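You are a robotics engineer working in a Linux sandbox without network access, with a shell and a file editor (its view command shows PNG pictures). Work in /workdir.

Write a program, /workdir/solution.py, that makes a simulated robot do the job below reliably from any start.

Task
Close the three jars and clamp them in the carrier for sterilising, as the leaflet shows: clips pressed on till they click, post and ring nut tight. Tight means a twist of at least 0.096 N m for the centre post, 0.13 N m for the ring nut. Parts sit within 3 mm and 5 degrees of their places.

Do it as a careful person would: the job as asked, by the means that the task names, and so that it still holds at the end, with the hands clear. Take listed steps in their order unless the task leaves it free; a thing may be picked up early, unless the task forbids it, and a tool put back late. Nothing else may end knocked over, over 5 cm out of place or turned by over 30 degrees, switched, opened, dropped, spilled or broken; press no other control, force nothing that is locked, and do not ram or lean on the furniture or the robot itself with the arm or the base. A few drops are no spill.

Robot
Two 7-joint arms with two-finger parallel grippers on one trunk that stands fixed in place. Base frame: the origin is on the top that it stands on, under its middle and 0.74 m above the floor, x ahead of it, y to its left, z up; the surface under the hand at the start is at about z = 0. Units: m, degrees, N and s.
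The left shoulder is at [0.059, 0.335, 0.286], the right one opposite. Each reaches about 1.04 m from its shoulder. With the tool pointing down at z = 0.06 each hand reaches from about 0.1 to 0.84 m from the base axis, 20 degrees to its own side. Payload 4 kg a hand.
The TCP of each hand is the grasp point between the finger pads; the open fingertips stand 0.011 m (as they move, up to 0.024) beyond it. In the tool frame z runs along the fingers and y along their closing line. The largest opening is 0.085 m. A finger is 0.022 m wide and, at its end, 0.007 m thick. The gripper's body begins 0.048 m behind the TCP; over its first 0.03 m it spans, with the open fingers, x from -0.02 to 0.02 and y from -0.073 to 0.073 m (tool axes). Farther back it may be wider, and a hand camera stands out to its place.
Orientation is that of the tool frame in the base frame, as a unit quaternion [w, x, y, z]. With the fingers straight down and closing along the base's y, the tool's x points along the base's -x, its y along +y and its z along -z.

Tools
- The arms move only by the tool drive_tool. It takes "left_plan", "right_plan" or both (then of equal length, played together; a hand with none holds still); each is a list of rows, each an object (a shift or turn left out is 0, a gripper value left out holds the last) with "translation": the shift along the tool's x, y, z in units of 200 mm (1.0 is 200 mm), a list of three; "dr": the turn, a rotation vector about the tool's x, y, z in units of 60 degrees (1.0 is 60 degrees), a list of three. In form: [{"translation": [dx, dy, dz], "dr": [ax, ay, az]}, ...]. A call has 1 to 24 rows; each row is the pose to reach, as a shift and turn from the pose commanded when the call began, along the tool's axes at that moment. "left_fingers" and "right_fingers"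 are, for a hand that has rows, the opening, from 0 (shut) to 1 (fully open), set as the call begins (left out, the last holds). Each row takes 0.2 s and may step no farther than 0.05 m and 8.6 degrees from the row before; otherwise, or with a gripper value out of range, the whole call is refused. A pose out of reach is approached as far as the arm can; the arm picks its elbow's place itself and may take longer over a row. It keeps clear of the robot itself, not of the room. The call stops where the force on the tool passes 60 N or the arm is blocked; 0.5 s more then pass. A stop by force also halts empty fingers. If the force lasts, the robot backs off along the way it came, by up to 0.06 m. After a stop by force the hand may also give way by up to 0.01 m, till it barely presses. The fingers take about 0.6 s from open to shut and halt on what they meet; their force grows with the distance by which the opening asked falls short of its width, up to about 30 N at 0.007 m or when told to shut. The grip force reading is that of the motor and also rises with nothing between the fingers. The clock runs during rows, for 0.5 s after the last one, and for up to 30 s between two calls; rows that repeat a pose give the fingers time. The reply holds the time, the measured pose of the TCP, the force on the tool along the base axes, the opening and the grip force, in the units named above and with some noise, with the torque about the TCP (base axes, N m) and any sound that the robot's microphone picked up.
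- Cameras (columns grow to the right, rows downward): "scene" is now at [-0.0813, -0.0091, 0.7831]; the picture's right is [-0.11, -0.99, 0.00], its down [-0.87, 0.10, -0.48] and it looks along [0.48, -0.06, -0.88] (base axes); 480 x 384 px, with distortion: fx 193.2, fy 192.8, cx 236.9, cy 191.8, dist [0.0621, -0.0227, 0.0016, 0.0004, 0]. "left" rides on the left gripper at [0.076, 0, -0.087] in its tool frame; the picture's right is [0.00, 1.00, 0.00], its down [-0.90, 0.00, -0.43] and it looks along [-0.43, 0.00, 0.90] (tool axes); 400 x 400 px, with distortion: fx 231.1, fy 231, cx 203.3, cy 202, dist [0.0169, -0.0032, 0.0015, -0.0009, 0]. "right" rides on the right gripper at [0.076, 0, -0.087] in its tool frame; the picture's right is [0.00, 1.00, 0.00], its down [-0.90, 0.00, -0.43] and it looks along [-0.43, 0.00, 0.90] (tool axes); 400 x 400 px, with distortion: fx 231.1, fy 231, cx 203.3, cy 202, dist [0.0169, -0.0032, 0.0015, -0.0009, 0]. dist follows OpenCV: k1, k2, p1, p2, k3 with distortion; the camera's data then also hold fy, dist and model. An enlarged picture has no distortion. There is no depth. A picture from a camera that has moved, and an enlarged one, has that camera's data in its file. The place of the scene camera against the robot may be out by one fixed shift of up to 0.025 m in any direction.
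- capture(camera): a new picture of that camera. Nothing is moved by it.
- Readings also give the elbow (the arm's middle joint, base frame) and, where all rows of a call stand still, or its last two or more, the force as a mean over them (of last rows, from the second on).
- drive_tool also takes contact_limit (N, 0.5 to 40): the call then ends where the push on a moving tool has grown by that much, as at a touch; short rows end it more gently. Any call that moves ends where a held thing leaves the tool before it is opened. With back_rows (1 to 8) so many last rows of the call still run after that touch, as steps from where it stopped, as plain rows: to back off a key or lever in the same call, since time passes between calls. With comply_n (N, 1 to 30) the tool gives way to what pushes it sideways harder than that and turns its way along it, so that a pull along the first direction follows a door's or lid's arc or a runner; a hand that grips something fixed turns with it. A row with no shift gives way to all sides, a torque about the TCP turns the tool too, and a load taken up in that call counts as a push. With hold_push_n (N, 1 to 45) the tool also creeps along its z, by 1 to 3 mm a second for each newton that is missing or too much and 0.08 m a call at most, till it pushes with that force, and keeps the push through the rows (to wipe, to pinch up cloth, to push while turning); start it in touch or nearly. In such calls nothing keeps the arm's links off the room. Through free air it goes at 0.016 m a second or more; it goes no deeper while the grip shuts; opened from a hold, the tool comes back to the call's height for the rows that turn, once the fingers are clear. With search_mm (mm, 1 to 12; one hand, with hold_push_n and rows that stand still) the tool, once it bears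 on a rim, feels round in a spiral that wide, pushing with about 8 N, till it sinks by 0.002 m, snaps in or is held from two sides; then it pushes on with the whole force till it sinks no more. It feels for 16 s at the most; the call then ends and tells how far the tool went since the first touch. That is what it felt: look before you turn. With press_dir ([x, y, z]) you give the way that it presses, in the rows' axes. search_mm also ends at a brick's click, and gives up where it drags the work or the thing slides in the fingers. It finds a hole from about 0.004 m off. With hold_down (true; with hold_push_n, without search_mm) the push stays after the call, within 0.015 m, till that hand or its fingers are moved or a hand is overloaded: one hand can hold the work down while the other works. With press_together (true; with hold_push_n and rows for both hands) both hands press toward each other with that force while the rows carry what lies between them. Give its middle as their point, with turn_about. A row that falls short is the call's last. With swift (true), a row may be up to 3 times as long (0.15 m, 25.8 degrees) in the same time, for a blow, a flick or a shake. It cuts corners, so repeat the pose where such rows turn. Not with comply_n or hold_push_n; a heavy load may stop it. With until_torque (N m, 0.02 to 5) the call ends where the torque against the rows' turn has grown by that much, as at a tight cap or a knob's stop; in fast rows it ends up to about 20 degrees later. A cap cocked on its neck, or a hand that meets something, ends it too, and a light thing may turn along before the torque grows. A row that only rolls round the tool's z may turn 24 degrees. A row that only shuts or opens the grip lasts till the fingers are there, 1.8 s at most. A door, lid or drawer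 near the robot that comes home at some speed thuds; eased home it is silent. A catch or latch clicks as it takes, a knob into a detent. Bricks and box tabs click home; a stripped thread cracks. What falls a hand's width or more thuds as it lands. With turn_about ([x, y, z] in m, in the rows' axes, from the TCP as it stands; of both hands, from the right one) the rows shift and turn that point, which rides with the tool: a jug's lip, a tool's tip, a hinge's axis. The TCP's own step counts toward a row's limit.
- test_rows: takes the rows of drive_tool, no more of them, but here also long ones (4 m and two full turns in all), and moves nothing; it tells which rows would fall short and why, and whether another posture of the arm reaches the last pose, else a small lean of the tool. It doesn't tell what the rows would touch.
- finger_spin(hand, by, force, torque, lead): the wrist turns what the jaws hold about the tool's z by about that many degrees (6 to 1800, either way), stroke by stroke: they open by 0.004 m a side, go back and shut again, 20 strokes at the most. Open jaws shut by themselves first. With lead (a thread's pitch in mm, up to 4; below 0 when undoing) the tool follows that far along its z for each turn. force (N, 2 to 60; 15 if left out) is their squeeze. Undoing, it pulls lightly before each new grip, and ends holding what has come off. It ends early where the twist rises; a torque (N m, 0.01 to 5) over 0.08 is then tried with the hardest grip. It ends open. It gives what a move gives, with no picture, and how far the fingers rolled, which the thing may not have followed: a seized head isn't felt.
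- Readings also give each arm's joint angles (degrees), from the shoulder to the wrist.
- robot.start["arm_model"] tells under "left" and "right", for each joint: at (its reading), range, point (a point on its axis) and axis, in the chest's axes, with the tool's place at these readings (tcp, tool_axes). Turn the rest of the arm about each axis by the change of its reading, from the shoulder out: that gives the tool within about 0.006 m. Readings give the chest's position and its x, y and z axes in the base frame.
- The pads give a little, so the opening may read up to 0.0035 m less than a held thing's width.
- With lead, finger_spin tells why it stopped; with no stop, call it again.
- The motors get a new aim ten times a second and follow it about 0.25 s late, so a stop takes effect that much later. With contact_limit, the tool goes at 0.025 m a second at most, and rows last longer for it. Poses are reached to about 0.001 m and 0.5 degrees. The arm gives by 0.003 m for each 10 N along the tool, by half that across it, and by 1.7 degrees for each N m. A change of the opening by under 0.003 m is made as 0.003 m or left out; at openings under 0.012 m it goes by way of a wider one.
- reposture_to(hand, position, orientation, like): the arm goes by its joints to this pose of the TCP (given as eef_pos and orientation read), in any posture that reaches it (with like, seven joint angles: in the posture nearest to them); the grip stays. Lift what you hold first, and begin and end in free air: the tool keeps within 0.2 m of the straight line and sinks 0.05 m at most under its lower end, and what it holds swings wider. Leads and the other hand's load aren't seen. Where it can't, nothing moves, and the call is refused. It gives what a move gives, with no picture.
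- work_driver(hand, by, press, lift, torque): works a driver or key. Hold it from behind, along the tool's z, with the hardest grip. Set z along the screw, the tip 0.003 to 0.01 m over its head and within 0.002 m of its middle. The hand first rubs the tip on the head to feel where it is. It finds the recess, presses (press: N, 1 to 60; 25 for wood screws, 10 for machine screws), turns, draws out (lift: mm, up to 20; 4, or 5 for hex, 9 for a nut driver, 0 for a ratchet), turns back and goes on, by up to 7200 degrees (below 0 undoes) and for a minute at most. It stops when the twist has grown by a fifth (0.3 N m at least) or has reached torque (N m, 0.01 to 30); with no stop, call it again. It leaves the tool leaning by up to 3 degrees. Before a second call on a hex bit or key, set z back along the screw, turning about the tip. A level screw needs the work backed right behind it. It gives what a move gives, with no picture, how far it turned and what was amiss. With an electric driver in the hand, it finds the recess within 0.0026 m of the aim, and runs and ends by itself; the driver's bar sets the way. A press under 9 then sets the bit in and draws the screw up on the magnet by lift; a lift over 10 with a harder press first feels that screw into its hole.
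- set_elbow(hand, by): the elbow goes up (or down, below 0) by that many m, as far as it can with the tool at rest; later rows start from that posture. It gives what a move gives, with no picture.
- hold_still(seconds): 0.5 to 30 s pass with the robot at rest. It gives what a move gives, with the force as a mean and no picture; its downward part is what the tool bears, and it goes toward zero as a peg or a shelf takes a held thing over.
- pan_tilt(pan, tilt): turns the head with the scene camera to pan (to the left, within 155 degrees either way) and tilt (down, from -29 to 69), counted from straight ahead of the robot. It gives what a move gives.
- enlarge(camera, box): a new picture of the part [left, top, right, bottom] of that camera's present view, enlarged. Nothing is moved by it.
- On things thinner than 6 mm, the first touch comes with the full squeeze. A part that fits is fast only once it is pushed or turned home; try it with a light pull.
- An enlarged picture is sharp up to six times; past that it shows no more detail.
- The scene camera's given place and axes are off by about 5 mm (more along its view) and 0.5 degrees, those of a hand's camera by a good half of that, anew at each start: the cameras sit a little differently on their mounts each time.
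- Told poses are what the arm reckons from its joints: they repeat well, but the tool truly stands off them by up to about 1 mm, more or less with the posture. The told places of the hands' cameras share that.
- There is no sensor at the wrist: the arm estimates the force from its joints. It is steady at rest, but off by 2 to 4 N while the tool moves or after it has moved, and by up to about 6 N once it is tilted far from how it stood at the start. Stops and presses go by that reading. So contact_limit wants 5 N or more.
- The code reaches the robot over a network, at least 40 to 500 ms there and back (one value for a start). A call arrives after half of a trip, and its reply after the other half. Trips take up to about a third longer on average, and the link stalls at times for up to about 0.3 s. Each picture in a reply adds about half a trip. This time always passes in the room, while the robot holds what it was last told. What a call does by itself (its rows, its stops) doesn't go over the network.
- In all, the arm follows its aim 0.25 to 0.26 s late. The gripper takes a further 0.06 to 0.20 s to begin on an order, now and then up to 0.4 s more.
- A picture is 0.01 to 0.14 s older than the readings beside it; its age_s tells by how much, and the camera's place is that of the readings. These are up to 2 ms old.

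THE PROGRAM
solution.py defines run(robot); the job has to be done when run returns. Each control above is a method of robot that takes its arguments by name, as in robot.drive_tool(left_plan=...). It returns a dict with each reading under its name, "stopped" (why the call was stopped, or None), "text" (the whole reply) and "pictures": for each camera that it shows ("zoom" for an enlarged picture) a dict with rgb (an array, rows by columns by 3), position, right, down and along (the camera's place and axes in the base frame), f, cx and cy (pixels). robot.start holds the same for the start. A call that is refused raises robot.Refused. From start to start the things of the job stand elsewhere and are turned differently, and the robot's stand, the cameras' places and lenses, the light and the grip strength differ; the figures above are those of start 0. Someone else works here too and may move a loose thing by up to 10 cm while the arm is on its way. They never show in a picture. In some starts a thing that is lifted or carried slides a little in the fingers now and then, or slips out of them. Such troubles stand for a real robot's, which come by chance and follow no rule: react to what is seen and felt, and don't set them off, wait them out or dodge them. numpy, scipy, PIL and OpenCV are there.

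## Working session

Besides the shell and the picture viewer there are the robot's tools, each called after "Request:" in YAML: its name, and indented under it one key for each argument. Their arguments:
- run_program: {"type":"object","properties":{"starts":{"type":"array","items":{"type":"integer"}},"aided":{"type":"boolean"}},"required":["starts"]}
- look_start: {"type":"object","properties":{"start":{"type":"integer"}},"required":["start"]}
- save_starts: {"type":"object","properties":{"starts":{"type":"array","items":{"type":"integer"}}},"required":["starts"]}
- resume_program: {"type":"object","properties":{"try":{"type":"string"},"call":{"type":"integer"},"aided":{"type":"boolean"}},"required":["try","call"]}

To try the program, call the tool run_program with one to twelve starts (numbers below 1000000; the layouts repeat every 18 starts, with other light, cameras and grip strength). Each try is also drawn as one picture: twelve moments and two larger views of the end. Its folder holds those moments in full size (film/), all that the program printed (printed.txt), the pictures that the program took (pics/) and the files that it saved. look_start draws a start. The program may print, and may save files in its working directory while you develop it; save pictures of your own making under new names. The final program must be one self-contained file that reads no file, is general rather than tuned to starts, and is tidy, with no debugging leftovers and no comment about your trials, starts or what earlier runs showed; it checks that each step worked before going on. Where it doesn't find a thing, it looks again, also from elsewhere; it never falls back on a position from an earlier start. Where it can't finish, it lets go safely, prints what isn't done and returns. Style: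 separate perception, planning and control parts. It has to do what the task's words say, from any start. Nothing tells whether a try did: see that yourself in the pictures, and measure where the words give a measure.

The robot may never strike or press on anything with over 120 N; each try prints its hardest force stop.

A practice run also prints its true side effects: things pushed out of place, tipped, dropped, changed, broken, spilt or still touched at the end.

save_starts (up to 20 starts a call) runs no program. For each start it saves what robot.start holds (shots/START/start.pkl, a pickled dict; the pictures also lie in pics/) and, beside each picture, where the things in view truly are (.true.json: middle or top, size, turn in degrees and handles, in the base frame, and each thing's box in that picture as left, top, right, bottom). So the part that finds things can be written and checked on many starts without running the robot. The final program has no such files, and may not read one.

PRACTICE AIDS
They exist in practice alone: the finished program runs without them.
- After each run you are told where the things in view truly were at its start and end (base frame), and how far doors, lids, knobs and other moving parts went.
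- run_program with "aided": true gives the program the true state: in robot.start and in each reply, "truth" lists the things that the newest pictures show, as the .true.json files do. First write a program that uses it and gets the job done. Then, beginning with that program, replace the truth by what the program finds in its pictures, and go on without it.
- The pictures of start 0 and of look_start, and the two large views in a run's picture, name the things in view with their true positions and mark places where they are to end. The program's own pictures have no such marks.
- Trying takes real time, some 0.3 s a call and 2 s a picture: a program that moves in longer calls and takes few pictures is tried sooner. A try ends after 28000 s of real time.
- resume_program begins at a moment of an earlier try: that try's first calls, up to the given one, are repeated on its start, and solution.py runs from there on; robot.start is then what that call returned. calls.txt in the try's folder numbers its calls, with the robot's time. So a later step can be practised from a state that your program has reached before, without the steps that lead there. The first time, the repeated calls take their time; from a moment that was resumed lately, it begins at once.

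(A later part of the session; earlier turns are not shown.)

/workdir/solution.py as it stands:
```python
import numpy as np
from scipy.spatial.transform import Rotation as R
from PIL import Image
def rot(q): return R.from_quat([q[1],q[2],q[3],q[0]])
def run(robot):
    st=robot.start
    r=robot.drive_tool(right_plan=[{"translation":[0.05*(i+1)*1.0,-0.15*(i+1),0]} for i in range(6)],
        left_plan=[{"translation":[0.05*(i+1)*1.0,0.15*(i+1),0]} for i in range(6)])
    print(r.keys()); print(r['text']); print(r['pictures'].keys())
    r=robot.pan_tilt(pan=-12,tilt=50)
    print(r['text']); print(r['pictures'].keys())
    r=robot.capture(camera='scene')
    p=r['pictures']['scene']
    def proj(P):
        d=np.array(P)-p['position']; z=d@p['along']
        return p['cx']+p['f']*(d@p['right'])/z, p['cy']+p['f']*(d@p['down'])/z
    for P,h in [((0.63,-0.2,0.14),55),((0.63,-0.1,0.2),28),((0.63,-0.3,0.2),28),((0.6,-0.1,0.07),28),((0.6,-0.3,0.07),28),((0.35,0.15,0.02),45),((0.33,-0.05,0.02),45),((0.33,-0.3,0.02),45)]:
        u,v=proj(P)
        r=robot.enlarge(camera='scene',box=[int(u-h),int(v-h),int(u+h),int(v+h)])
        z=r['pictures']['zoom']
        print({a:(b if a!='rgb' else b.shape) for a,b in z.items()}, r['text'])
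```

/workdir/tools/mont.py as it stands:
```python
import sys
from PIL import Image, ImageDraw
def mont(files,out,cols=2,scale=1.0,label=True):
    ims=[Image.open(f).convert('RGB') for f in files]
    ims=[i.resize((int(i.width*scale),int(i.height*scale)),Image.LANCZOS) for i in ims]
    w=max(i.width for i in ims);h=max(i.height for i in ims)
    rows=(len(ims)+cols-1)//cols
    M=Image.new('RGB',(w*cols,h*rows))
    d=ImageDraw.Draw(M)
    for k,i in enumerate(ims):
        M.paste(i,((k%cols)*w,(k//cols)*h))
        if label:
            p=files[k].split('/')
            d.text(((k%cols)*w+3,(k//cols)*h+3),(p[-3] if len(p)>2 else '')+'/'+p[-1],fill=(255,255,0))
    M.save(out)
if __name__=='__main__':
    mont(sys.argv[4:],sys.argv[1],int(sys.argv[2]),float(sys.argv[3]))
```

View /workdir/v/b.png

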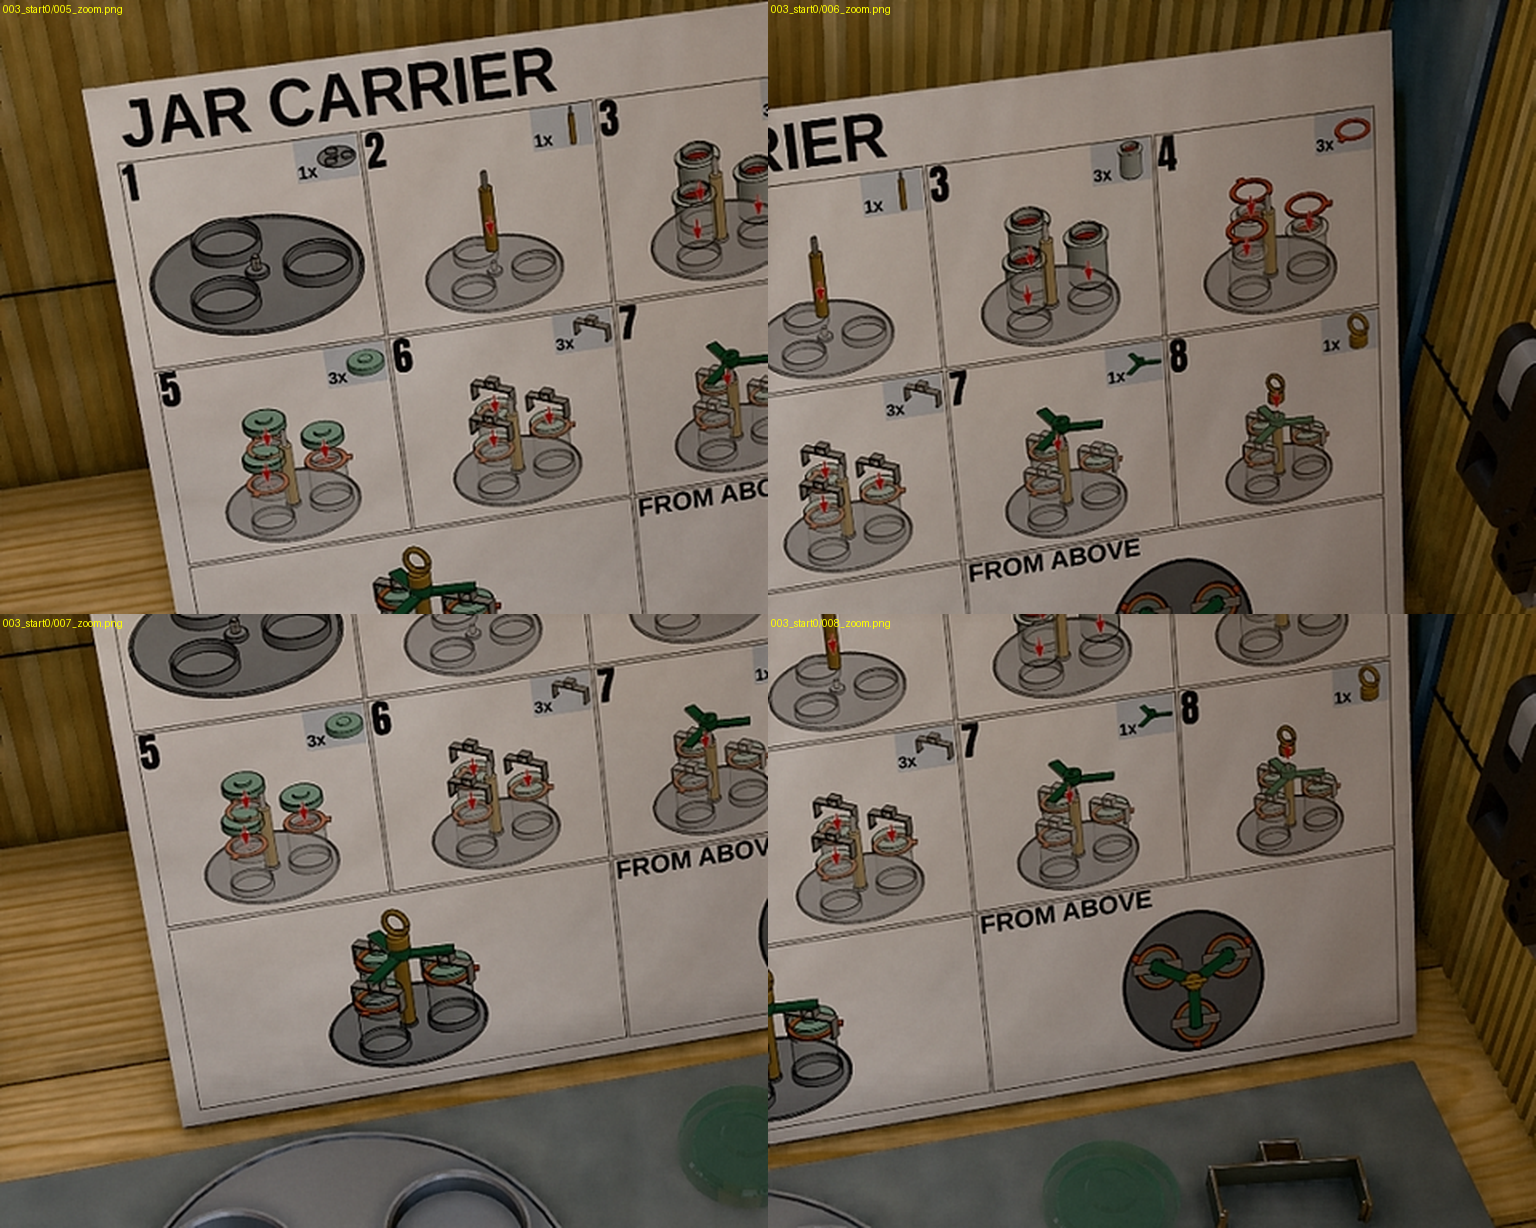

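View /workdir/v/c.png

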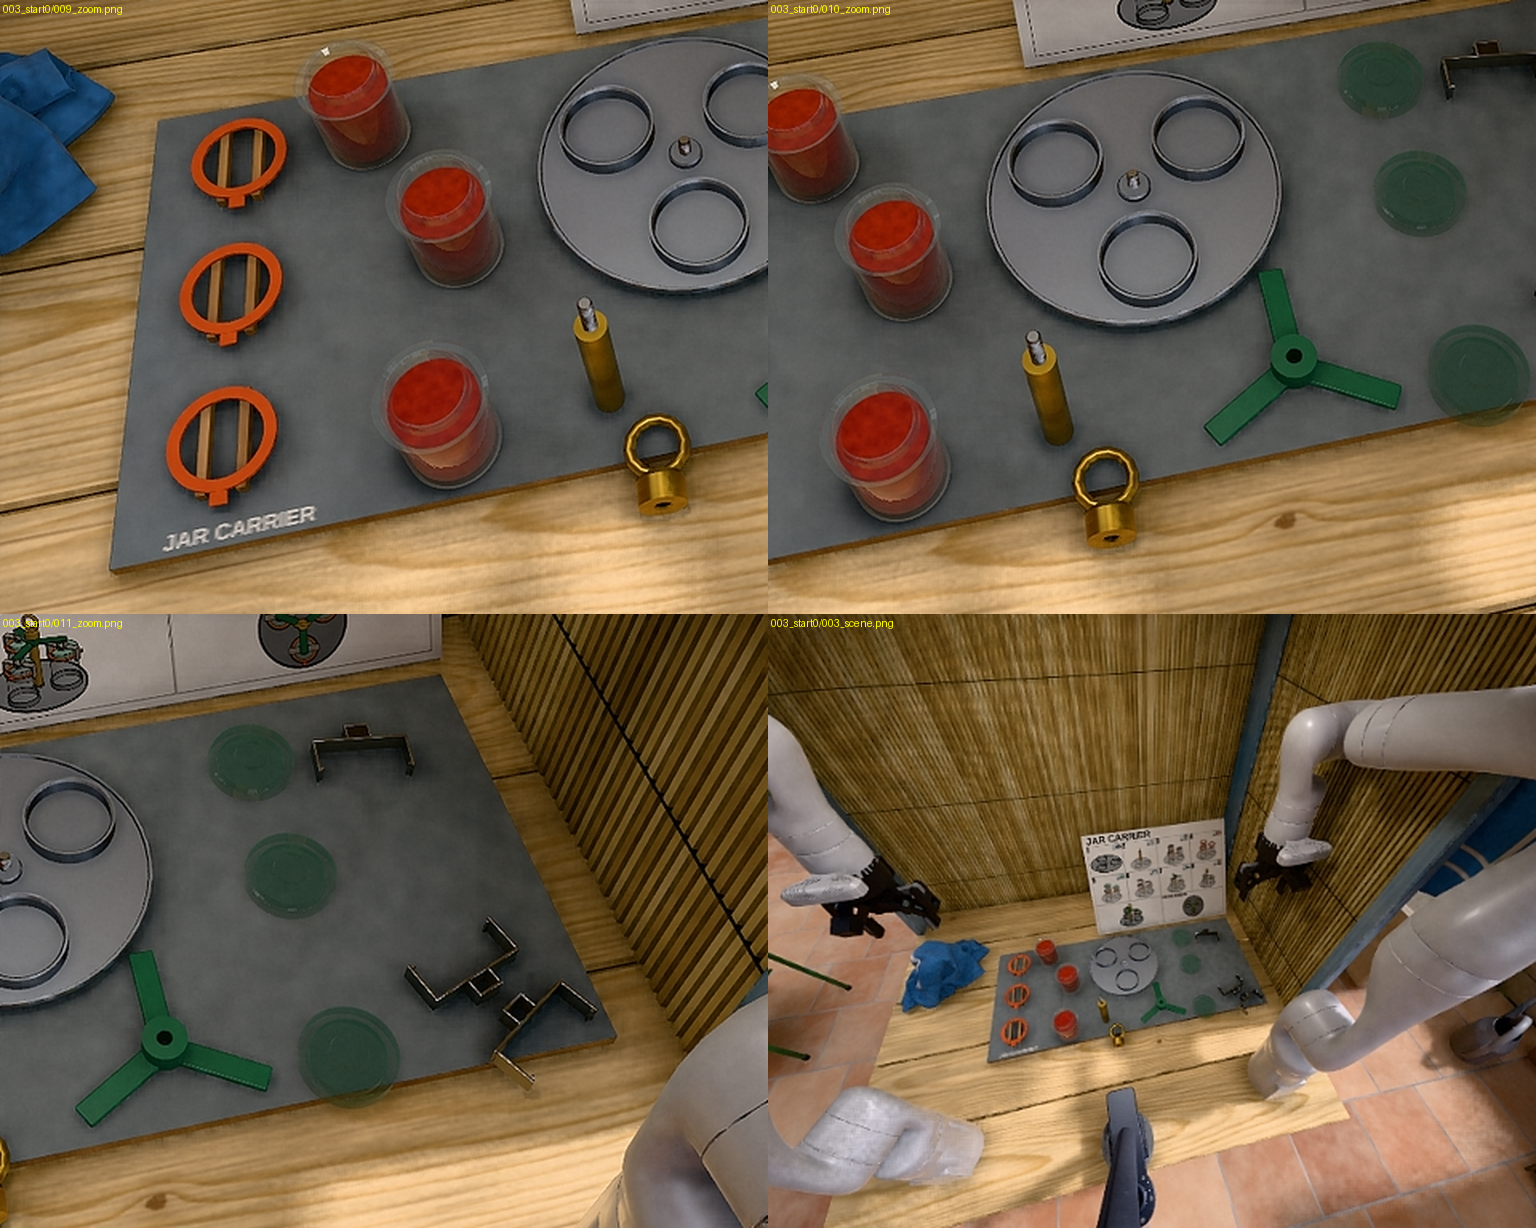

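```bash
cd /workdir; python3 - <<'E'
import pickle
from PIL import Image, ImageDraw
M=Image.new('RGB',(480*3,384*3))
for k,s in enumerate([2,3,6,8,12,14,15,16,17]):
    p=pickle.load(open(f'shots/{s}/start.pkl','rb'))
    im=Image.fromarray(p['pictures']['scene']['rgb'])
    ImageDraw.Draw(im).text((3,3),str(s),fill=(255,255,0))
    M.paste(im,((k%3)*480,(k//3)*384))
M.save('v/a.png')
E
```

```text
(no output)
```

View /workdir/v/a.png

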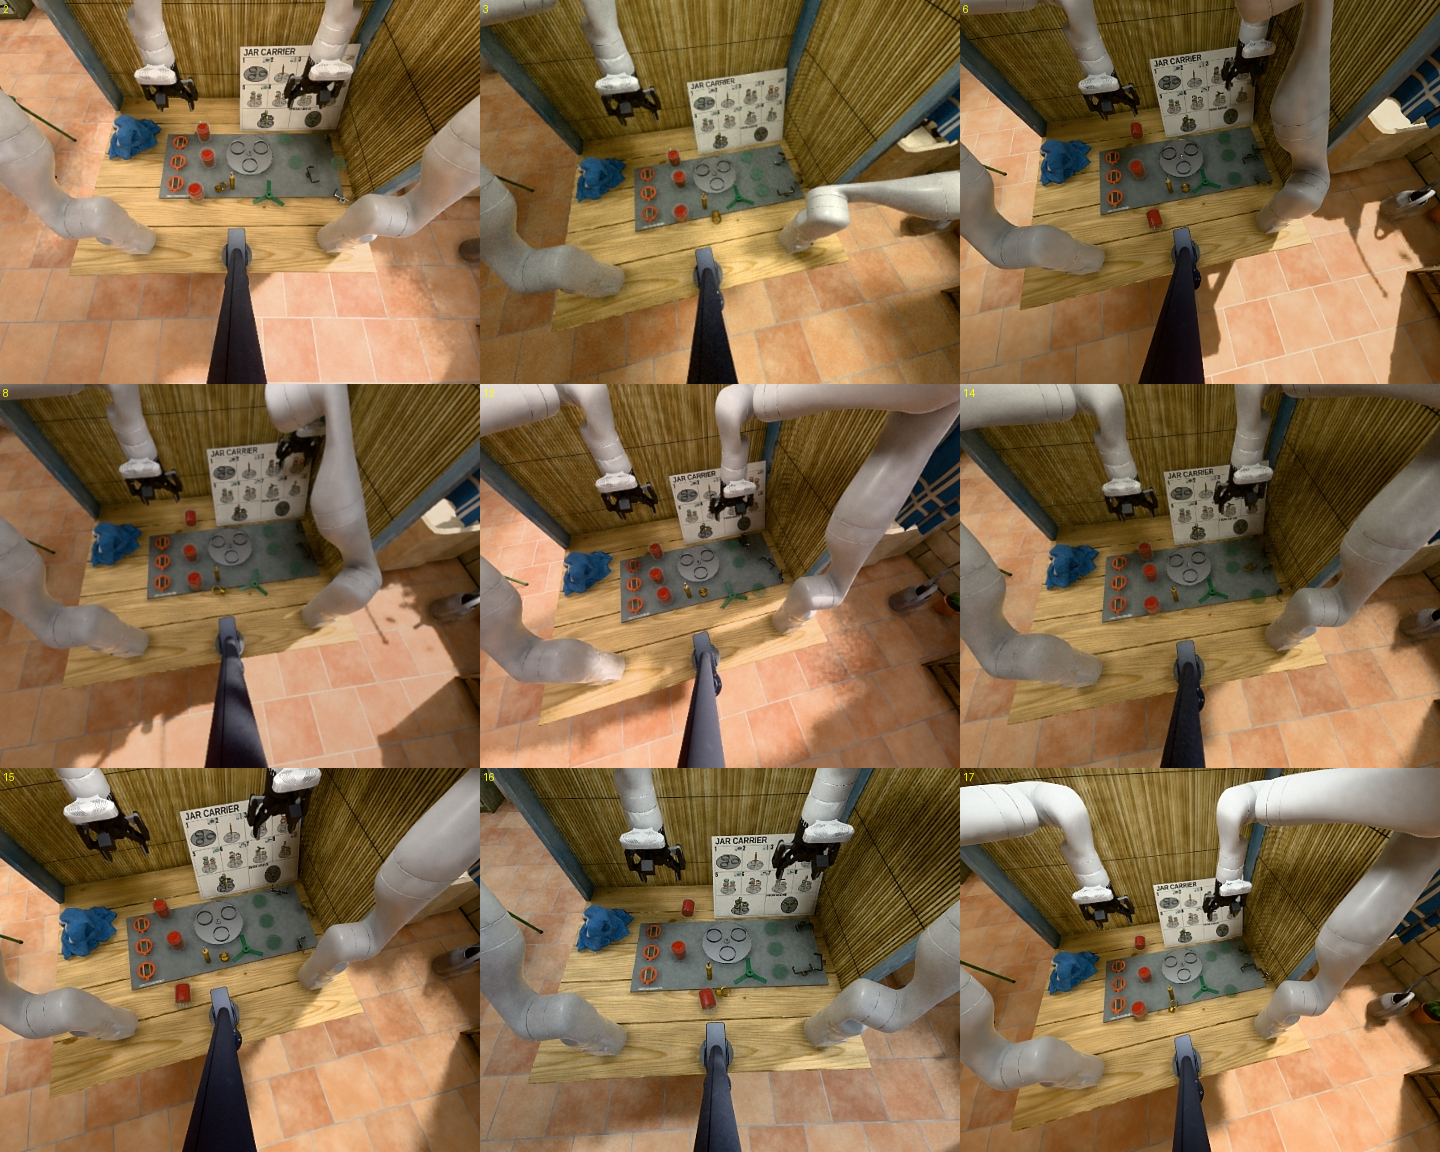

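```bash
cd /workdir; mkdir -p dev; cat > dev/lib0.py <<'E'
import numpy as np, pickle, json
from scipy.spatial.transform import Rotation as Rot
np.set_printoptions(precision=4,suppress=True,linewidth=160)
def qmat(q): return Rot.from_quat([q[1],q[2],q[3],q[0]]).as_matrix()
def Rz(a): return Rot.from_euler('z',a,degrees=True).as_matrix()
def Ry(a): return Rot.from_euler('y',a,degrees=True).as_matrix()
def Rx(a): return Rot.from_euler('x',a,degrees=True).as_matrix()
DOWN=np.diag([-1.,1,-1])
def ori(yaw,pitch=0):
    # pitch>0: fingers lean toward the direction `yaw` (camera above/behind)
    return Rz(yaw)@Ry(-pitch)@DOWN
CAM_P=np.array([0.076,0,-0.087]); CAM_A=np.array([-0.4312,0,0.9023])
class Bot:
    def __init__(s,robot):
        s.r=robot; s.last=robot.start; s.cmd={}; s.n=0
        for h in('left','right'): s.sync(h)
    def pose(s,h): return np.array(s.last[h+'_eef_pos']),qmat(s.last[h+'_orientation'])
    def sync(s,h): s.cmd[h]=s.pose(h)
    def call(s,name,**k):
        r=getattr(s.r,name)(**k); s.n+=1
        if 'left_eef_pos' in r: s.last=r
        return r
    def show(s,h,tag=''):
        r=s.last; p,R=s.pose(h); cp,cR=s.cmd[h]
        extra=[l for l in r['text'].split('\n') if not l.startswith(('left','right','chest','head','time_s'))]
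        print(f"[{s.n}] {tag} t={r['time_s']} p={p} dcmd={(p-cp)*1000} dR={Rot.from_matrix(R@cR.T).as_rotvec(degrees=True).round(1)} F={r[h+'_wrist_force']} M={r[h+'_moment']} open={r[h+'_opening']} g={r[h+'_gripper_force']} q={r[h+'_joint angles']} {r['stopped'] or ''} {extra or ''}")
    def rows(s,h,poses):
        p0,R0=s.cmd[h]
        return [{'translation':list(R0.T@(p-p0)/0.2),'dr':list(Rot.from_matrix(R0.T@R).as_rotvec(degrees=True)/60)} for p,R in poses]
    def move(s,h,p=None,R=None,step=0.04,ang=8,hold=0,fingers=None,**k):
        p0,R0=s.cmd[h]
        p=p0 if p is None else np.array(p,float); R=R0 if R is None else R
        rv=Rot.from_matrix(R0.T@R).as_rotvec()
        n=max(1,int(np.ceil(max(np.linalg.norm(p-p0)/step,np.degrees(np.linalg.norm(rv))/ang)-1e-6)))
        poses=[(p0+(p-p0)*i/n,R0@Rot.from_rotvec(rv*i/n).as_matrix()) for i in range(1,n+1)]+[(p,R)]*hold
        while poses:
            part,poses=poses[:24],poses[24:]
            kw={h+'_plan':s.rows(h,part),**k}
            if fingers is not None: kw[h+'_fingers']=min(1,max(0,fingers/0.085))
            r=s.call('drive_tool',**kw)
            s.cmd[h]=part[-1]
            if r['stopped'] or 'hold_push_n' in k or 'comply_n' in k:
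                s.show(h,'STOP'); s.sync(h)
                if r['stopped']: break
        return r
    def by(s,h,d,**k): return s.move(h,s.cmd[h][0]+np.array(d),**k)
    def grip(s,h,w,hold=4): return s.move(h,fingers=w,hold=hold)
    def cam(s,c):
        return s.call('capture',camera=c)
    def zoom(s,h,P,rad):
        if h=='scene':
            pic=s.scene; d=np.array(P)-pic['position']; z=d@pic['along']
            u=pic['cx']+pic['f']*(d@pic['right'])/z; v=pic['cy']+pic['f']*(d@pic['down'])/z; k=pic['f']*rad/z
        else:
            p,R=s.pose(h); d=R.T@(np.array(P)-p)-CAM_P
            z=d@CAM_A; u=203+231*d[1]/z; v=202+231*(d@np.array([-0.9023,0,-0.4312]))/z; k=231*rad/z
        r=s.call('enlarge',camera=h,box=[int(max(0,u-k)),int(max(0,v-k)),int(min(u+k,400 if h!='scene' else 480)),int(min(v+k,400 if h!='scene' else 384))])
        return r
    def aim(s,h,P,R,dist):
        return np.array(P)-R@(CAM_P+CAM_A*dist)
    def look(s,h,P,R,dist,rad,**k):
        s.move(h,s.aim(h,P,R,dist),R,hold=1,**k); s.show(h,'look')
        return s.zoom(h,P,rad)
def truth(r,name):
    return [t for t in r.get('truth',[]) if name in t['name']]
E
cat > dev/e1.py <<'E'
def run(robot):
    b=Bot(robot)
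    print(type(robot.start['truth']), str(robot.start['truth'])[:300])
    b.move('right',[0.3,-0.3,0.35],DOWN)
    L='left'
    b.move(L,[0.3,0.15,0.3])
    r=b.look(L,[0.405,-0.055,0.02],ori(0,-25.5),0.30,0.125)
    print(r['text']); print(r.get('truth'))
    b.look(L,[0.405,-0.055,0.03],ori(-45,20),0.25,0.04)
    b.look(L,[0.255,0.015,0.07],ori(-90,25),0.28,0.075)
    b.look(L,[0.212,-0.008,0.02],ori(-90,-25.5),0.28,0.04)
    b.look(L,[0.278,-0.13,0.02],ori(-90,-25.5),0.28,0.075)
    b.look(L,[0.278,-0.13,0.02],ori(-90,20),0.28,0.075)
    b.move(L,[0.3,0.2,0.3])
    b.look(L,[0.247,0.106,0.05],ori(-90,35),0.25,0.055)
    b.look(L,[0.247,0.106,0.09],ori(-90,-25.5),0.22,0.045)
    b.look(L,[0.365,0.235,0.02],ori(-90,-25.5),0.22,0.045)
    b.look(L,[0.365,0.235,0.02],ori(-45,20),0.22,0.045)
    b.move(L,[0.3,0.2,0.3],DOWN)
    Rr='right'
    b.look(Rr,[0.365,-0.24,0.02],ori(0,-25.5),0.22,0.045)
    b.look(Rr,[0.365,-0.24,0.02],ori(0,15),0.2,0.045)
    b.look(Rr,[0.274,-0.329,0.02],ori(0,-25.5),0.22,0.045)
    b.look(Rr,[0.453,-0.319,0.02],ori(0,15),0.2,0.045)
    b.move(Rr,[0.35,-0.2,0.3],DOWN)
    b.look(Rr,[0.545,-0.32,0.04],ori(0,25),0.24,0.04)
    b.look(Rr,[0.545,-0.12,0.04],ori(0,25),0.24,0.045)
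E
cat dev/lib0.py dev/e1.py > solution.py
```

```text
(no output)
```

Request:
run_program:
  starts: [0]
  aided: true

```text
start 0: the program ran to its end; ended at 52 s after 37 calls; force stops 0; side effects: none; picture: runs/004_start0/film.png
truly, at the start (base frame, m): little coulis jar middle [0.247, 0.106, 0.05], turned 169.0 degrees; rubber seal middle [0.269, 0.235, 0.019], turned -90.0 degrees; glass lid middle [0.235, -0.237, 0.018], turned -93.0 degrees; little coulis jar middle [0.371, 0.096, 0.05], turned -8.0 degrees; rubber seal middle [0.365, 0.235, 0.019], turned -90.0 degrees; glass lid middle [0.365, -0.24, 0.018], turned -90.0 degrees; little coulis jar middle [0.47, 0.152, 0.05], turned -179.0 degrees; rubber seal middle [0.461, 0.235, 0.019], turned -90.0 degrees; glass lid middle [0.461, -0.24, 0.018], turned -90.0 degrees; three-armed holder middle [0.278, -0.13, 0.018], turned 90.0 degrees; spring clip middle [0.274, -0.329, 0.017], turned -70.0 degrees; spring clip middle [0.228, -0.355, 0.017], turned 121.0 degrees; spring clip middle [0.453, -0.319, 0.017], turned 83.0 degrees; centre post middle [0.255, 0.015, 0.072], turned -90.0 degrees; ring nut middle [0.212, -0.008, 0.014], turned 88.0 degrees; jar carrier leaflet middle [0.629, -0.204, 0.133], turned -90.0 degrees
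truly, at the end (base frame, m): little coulis jar middle [0.247, 0.106, 0.05], turned 169.0 degrees; rubber seal middle [0.269, 0.235, 0.019], turned -90.0 degrees; glass lid middle [0.235, -0.237, 0.018], turned -93.0 degrees; little coulis jar middle [0.371, 0.096, 0.05], turned -8.0 degrees; rubber seal middle [0.365, 0.235, 0.019], turned -90.0 degrees; glass lid middle [0.365, -0.24, 0.018], turned -90.0 degrees; little coulis jar middle [0.47, 0.152, 0.05], turned -179.0 degrees; rubber seal middle [0.461, 0.235, 0.019], turned -90.0 degrees; glass lid middle [0.461, -0.24, 0.018], turned -90.0 degrees; three-armed holder middle [0.278, -0.13, 0.018], turned 90.0 degrees; spring clip middle [0.274, -0.329, 0.017], turned -70.0 degrees; spring clip middle [0.228, -0.355, 0.017], turned 121.0 degrees; spring clip middle [0.453, -0.319, 0.017], turned 83.0 degrees; centre post middle [0.255, 0.015, 0.072], turned -90.0 degrees; ring nut middle [0.212, -0.008, 0.014], turned 88.0 degrees; carrier base middle [0.405, -0.055, 0.025], turned -90.0 degrees
, up to 65 N', 'hardest press of base, trunk or arm so far: 63 N', 'stops so far: 1', 'stopped in row 5 (right hand): the arm was blocked (upper arm on something outside); the commanded pose is now the measured one']
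[29] look t=41.1 p=[ 0.3176 -0.2713  0.1209] dcmd=[0. 0. 0.] dR=[0. 0. 0.] F=[-0.9, -1.6, 0.0] M=[0.46, -0.33, -0.04] open=0.0852 g=0.0 q=[-9.1, 18.0, -25.1, 129.6, 9.9, 39.1, 157.3] stopped in row 5 (right hand): the arm was blocked (upper arm on something outside); the commanded pose is now the measured one ['the right upper arm leant on something, up to 65 N', 'hardest press of base, trunk or arm so far: 63 N', 'stops so far: 1', 'stopped in row 5 (right hand): the arm was blocked (upper arm on something outside); the commanded pose is now the measured one']
[31] STOP t=43.8 p=[ 0.3597 -0.2753  0.1149] dcmd=[-59.2197  43.7      7.2749] dR=[ 0.2 11.6  1.2] F=[-0.7, -0.4, -0.3] M=[-0.09, -0.07, 0.02] open=0.0852 g=0.0 q=[-8.4, 18.2, -23.0, 130.7, 15.0, 30.0, 155.0] stopped in row 3 (right hand): the arm was blocked (upper arm on something outside); the commanded pose is now the measured one ['the right upper arm leant on something, up to 55 N', 'hardest press of base, trunk or arm so far: 63 N', 'stops so far: 2', 'stopped in row 3 (right hand): the arm was blocked (upper arm on something outside); the commanded pose is now the measured one']
[31] look t=43.8 p=[ 0.3597 -0.2753  0.1149] dcmd=[0. 0. 0.] dR=[0. 0. 0.] F=[-0.7, -0.4, -0.3] M=[-0.09, -0.07, 0.02] open=0.0852 g=0.0 q=[-8.4, 18.2, -23.0, 130.7, 15.0, 30.0, 155.0] stopped in row 3 (right hand): the arm was blocked (upper arm on something outside); the commanded pose is now the measured one ['the right upper arm leant on something, up to 55 N', 'hardest press of base, trunk or arm so far: 63 N', 'stops so far: 2', 'stopped in row 3 (right hand): the arm was blocked (upper arm on something outside); the commanded pose is now the measured one']
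[34] look t=48.7 p=[ 0.4651 -0.3198  0.1453] dcmd=[-0.2364  0.2    -0.4971] dR=[-0.   0.2  0.1] F=[-0.2, -0.5, 0.8] M=[0.24, 0.0, -0.09] open=0.0852 g=0.0 q=[-7.6, 15.5, -11.3, 132.6, 28.8, 8.4, 149.7]  ['hardest press of base, trunk or arm so far: 63 N', 'stops so far: 2']
[36] look t=51.6 p=[ 0.4645 -0.1194  0.1453] dcmd=[-0.8364  0.6    -0.4971] dR=[-0.1  0.2  0.1] F=[-0.6, -0.5, 0.3] M=[0.13, -0.29, -0.08] open=0.0852 g=0.1 q=[42.0, 21.7, 6.1, 121.1, 36.5, 20.9, 110.9]  ['hardest press of base, trunk or arm so far: 63 N', 'stops so far: 2']
```

```bash
cd /workdir; cut -c1-260 runs/004_start0/printed.txt | head -60; P=runs/004_start0/pics; ls $P/*zoom.png; F=($P/*zoom.png); python3 tools/mont.py v/a.png 3 1.25 ${F[@]:0:9};  python3 tools/mont.py v/b.png 3 1.25 ${F[@]:9:9}
```

```text
<class 'list'> [{'name': 'little coulis jar', 'centre': [0.247, 0.106, 0.05], 'size': [0.062, 0.062, 0.08], 'yaw': 169.0, 'tilt': 0, 'foot_top_z': [0.01, 0.09]}, {'name': 'rubber seal', 'centre': [0.269, 0.235, 0.019], 'size': [0.061, 0.068, 0.002], 'yaw': -90
[3] look t=6.1 p=[ 0.4359 -0.0553  0.2087] dcmd=[-0.0186 -0.3    -0.068 ] dR=[-0.1  0.   0. ] F=[-0.5, -0.6, -3.1] M=[0.33, 0.27, 0.02] open=0.0852 g=0.1 q=[22.7, 57.3, -42.9, 48.4, 14.6, 99.2, 125.8]  
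2.08 times; it has an f, cx and cy of its own
[{'name': 'little coulis jar', 'centre': [0.247, 0.106, 0.05], 'size': [0.062, 0.062, 0.08], 'yaw': 169.0, 'tilt': 0, 'foot_top_z': [0.01, 0.09]}, {'name': 'rubber seal', 'centre': [0.269, 0.235, 0.019], 'size': [0.061, 0.068, 0.002], 'yaw': -90.0, 'tilt': 0, 
[5] look t=9.2 p=[ 0.3501 -0.0006  0.1497] dcmd=[-0.2564 -0.2436  0.3583] dR=[-0.2  0.  -0. ] F=[0.0, -0.7, -2.0] M=[-0.01, 0.03, 0.0] open=0.0852 g=0.0 q=[15.9, 25.6, -44.5, 120.9, 49.0, 28.0, 129.0]  
[7] look t=12.1 p=[0.2553 0.1254 0.2014] dcmd=[ 0.3    -0.1488  0.1818] dR=[-0.1 -0.   0.2] F=[-1.1, -0.5, -2.1] M=[0.03, -0.07, 0.05] open=0.0852 g=0.0 q=[-44.0, 49.5, -111.0, 135.8, 49.6, 48.9, 175.4]  
[9] look t=15.1 p=[ 0.2126 -0.0399  0.1888] dcmd=[ 0.6    -0.9665  0.0328] dR=[0.2 0.1 0.1] F=[0.9, -0.7, -1.2] M=[0.19, 0.11, 0.09] open=0.0852 g=0.0 q=[41.3, 54.0, -65.8, 81.1, 40.9, 100.5, 160.9]  
[11] look t=16.8 p=[ 0.2391 -0.0887  0.188 ] dcmd=[-38.9     72.2335  -0.7672] dR=[ 0.1  0.3 -0. ] F=[0.9, -1.7, -1.7] M=[0.31, 0.05, 0.1] open=0.0852 g=0.1 q=[46.1, 58.4, -63.1, 67.6, 44.3, 105.9, 167.0]  
[13] look t=19.6 p=[0.2385 0.0412 0.1601] dcmd=[-39.5     72.5083  -0.2538] dR=[-0.1 -0.1  0.1] F=[1.3, 1.0, -1.6] M=[-0.19, 0.39, -0.11] open=0.0852 g=0.0 q=[-14.0, 41.6, -90.2, 132.4, 59.4, 41.0, 156.5]  
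[16] look t=24.2 p=[0.214  0.2832 0.1632] dcmd=[-33.      71.6676  17.9257] dR=[ 1.6 -0.2  0.3] F=[-1.6, 0.9, -3.3] M=[-0.26, 0.08, 0.06] open=0.0852 g=0.0 q=[-61.5, 97.1, -147.1, 145.2, 45.1, 92.1, 174.9]  
[18] look t=25.8 p=[0.2156 0.2814 0.1643] dcmd=[-31.4    206.3782 -34.4648] dR=[-57.9   0.    0.3] F=[-0.6, 1.9, -2.6] M=[-0.45, 0.2, 0.04] open=0.0852 g=0.1 q=[-61.6, 95.5, -145.2, 144.9, 45.7, 90.9, 175.3]  
[20] look t=27.8 p=[0.2766 0.2854 0.0877] dcmd=[-88.4     81.3782 -41.0648] dR=[-57.9   0.    0.3] F=[-1.1, 0.3, -2.8] M=[-0.11, 0.21, 0.18] open=0.0852 g=0.1 q=[-46.0, 120.5, -150.8, 142.0, 60.9, 117.4, 175.4]  
[22] look t=29.3 p=[0.2735 0.2862 0.0844] dcmd=[-51.9984  11.6984 -33.9295] dR=[-14.6  -4.3 -42.1] F=[-1.3, 2.7, -2.5] M=[-0.48, 0.08, 0.3] open=0.0852 g=0.0 q=[-48.0, 123.2, -151.3, 141.8, 60.8, 117.4, 175.5]  
[25] look t=34.5 p=[ 0.3961 -0.2399  0.1278] dcmd=[ 0.1218  0.1    -0.9648] dR=[-0.2 -0.1  0.1] F=[-2.2, -0.9, 0.1] M=[0.18, -0.33, 0.0] open=0.0852 g=0.1 q=[3.9, 37.1, -10.6, 96.9, 0.7, 71.3, 165.8]  
[27] look t=37.8 p=[ 0.3311 -0.2402  0.1078] dcmd=[ 0.1803 -0.2     0.1749] dR=[-0.1  0.1 -0.1] F=[0.6, -1.2, 0.3] M=[0.2, -0.26, 0.04] open=0.0852 g=0.0 q=[27.5, 12.3, 3.0, 145.0, 31.7, 10.7, 124.7]  
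[29] STOP t=41.1 p=[ 0.3176 -0.2713  0.1209] dcmd=[12.6218 57.7    -7.8648] dR=[  0.2 -20.6   0.4] F=[-0.9, -1.6, 0.0] M=[0.46, -0.33, -0.04] open=0.0852 g=0.0 q=[-9.1, 18.0, -25.1, 129.6, 9.9, 39.1, 157.3] stopped in row 5 (right hand): the arm was blocked (u
[29] look t=41.1 p=[ 0.3176 -0.2713  0.1209] dcmd=[0. 0. 0.] dR=[0. 0. 0.] F=[-0.9, -1.6, 0.0] M=[0.46, -0.33, -0.04] open=0.0852 g=0.0 q=[-9.1, 18.0, -25.1, 129.6, 9.9, 39.1, 157.3] stopped in row 5 (right hand): the arm was blocked (upper arm on something ou
[31] STOP t=43.8 p=[ 0.3597 -0.2753  0.1149] dcmd=[-59.2197  43.7      7.2749] dR=[ 0.2 11.6  1.2] F=[-0.7, -0.4, -0.3] M=[-0.09, -0.07, 0.02] open=0.0852 g=0.0 q=[-8.4, 18.2, -23.0, 130.7, 15.0, 30.0, 155.0] stopped in row 3 (right hand): the arm was blocked 
[31] look t=43.8 p=[ 0.3597 -0.2753  0.1149] dcmd=[0. 0. 0.] dR=[0. 0. 0.] F=[-0.7, -0.4, -0.3] M=[-0.09, -0.07, 0.02] open=0.0852 g=0.0 q=[-8.4, 18.2, -23.0, 130.7, 15.0, 30.0, 155.0] stopped in row 3 (right hand): the arm was blocked (upper arm on something 
[34] look t=48.7 p=[ 0.4651 -0.3198  0.1453] dcmd=[-0.2364  0.2    -0.4971] dR=[-0.   0.2  0.1] F=[-0.2, -0.5, 0.8] M=[0.24, 0.0, -0.09] open=0.0852 g=0.0 q=[-7.6, 15.5, -11.3, 132.6, 28.8, 8.4, 149.7]  ['hardest press of base, trunk or arm so far: 63 N', 'sto
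[36] look t=51.6 p=[ 0.4645 -0.1194  0.1453] dcmd=[-0.8364  0.6    -0.4971] dR=[-0.1  0.2  0.1] F=[-0.6, -0.5, 0.3] M=[0.13, -0.29, -0.08] open=0.0852 g=0.1 q=[42.0, 21.7, 6.1, 121.1, 36.5, 20.9, 110.9]  ['hardest press of base, trunk or arm so far: 63 N', 'st
runs/004_start0/pics/005_zoom.png
runs/004_start0/pics/007_zoom.png
runs/004_start0/pics/010_zoom.png
runs/004_start0/pics/012_zoom.png
runs/004_start0/pics/014_zoom.png
runs/004_start0/pics/017_zoom.png
runs/004_start0/pics/021_zoom.png
runs/004_start0/pics/023_zoom.png
runs/004_start0/pics/026_zoom.png
runs/004_start0/pics/028_zoom.png
runs/004_start0/pics/032_zoom.png
runs/004_start0/pics/034_zoom.png
runs/004_start0/pics/037_zoom.png
runs/004_start0/pics/039_zoom.png
runs/004_start0/pics/043_zoom.png
runs/004_start0/pics/046_zoom.png
```

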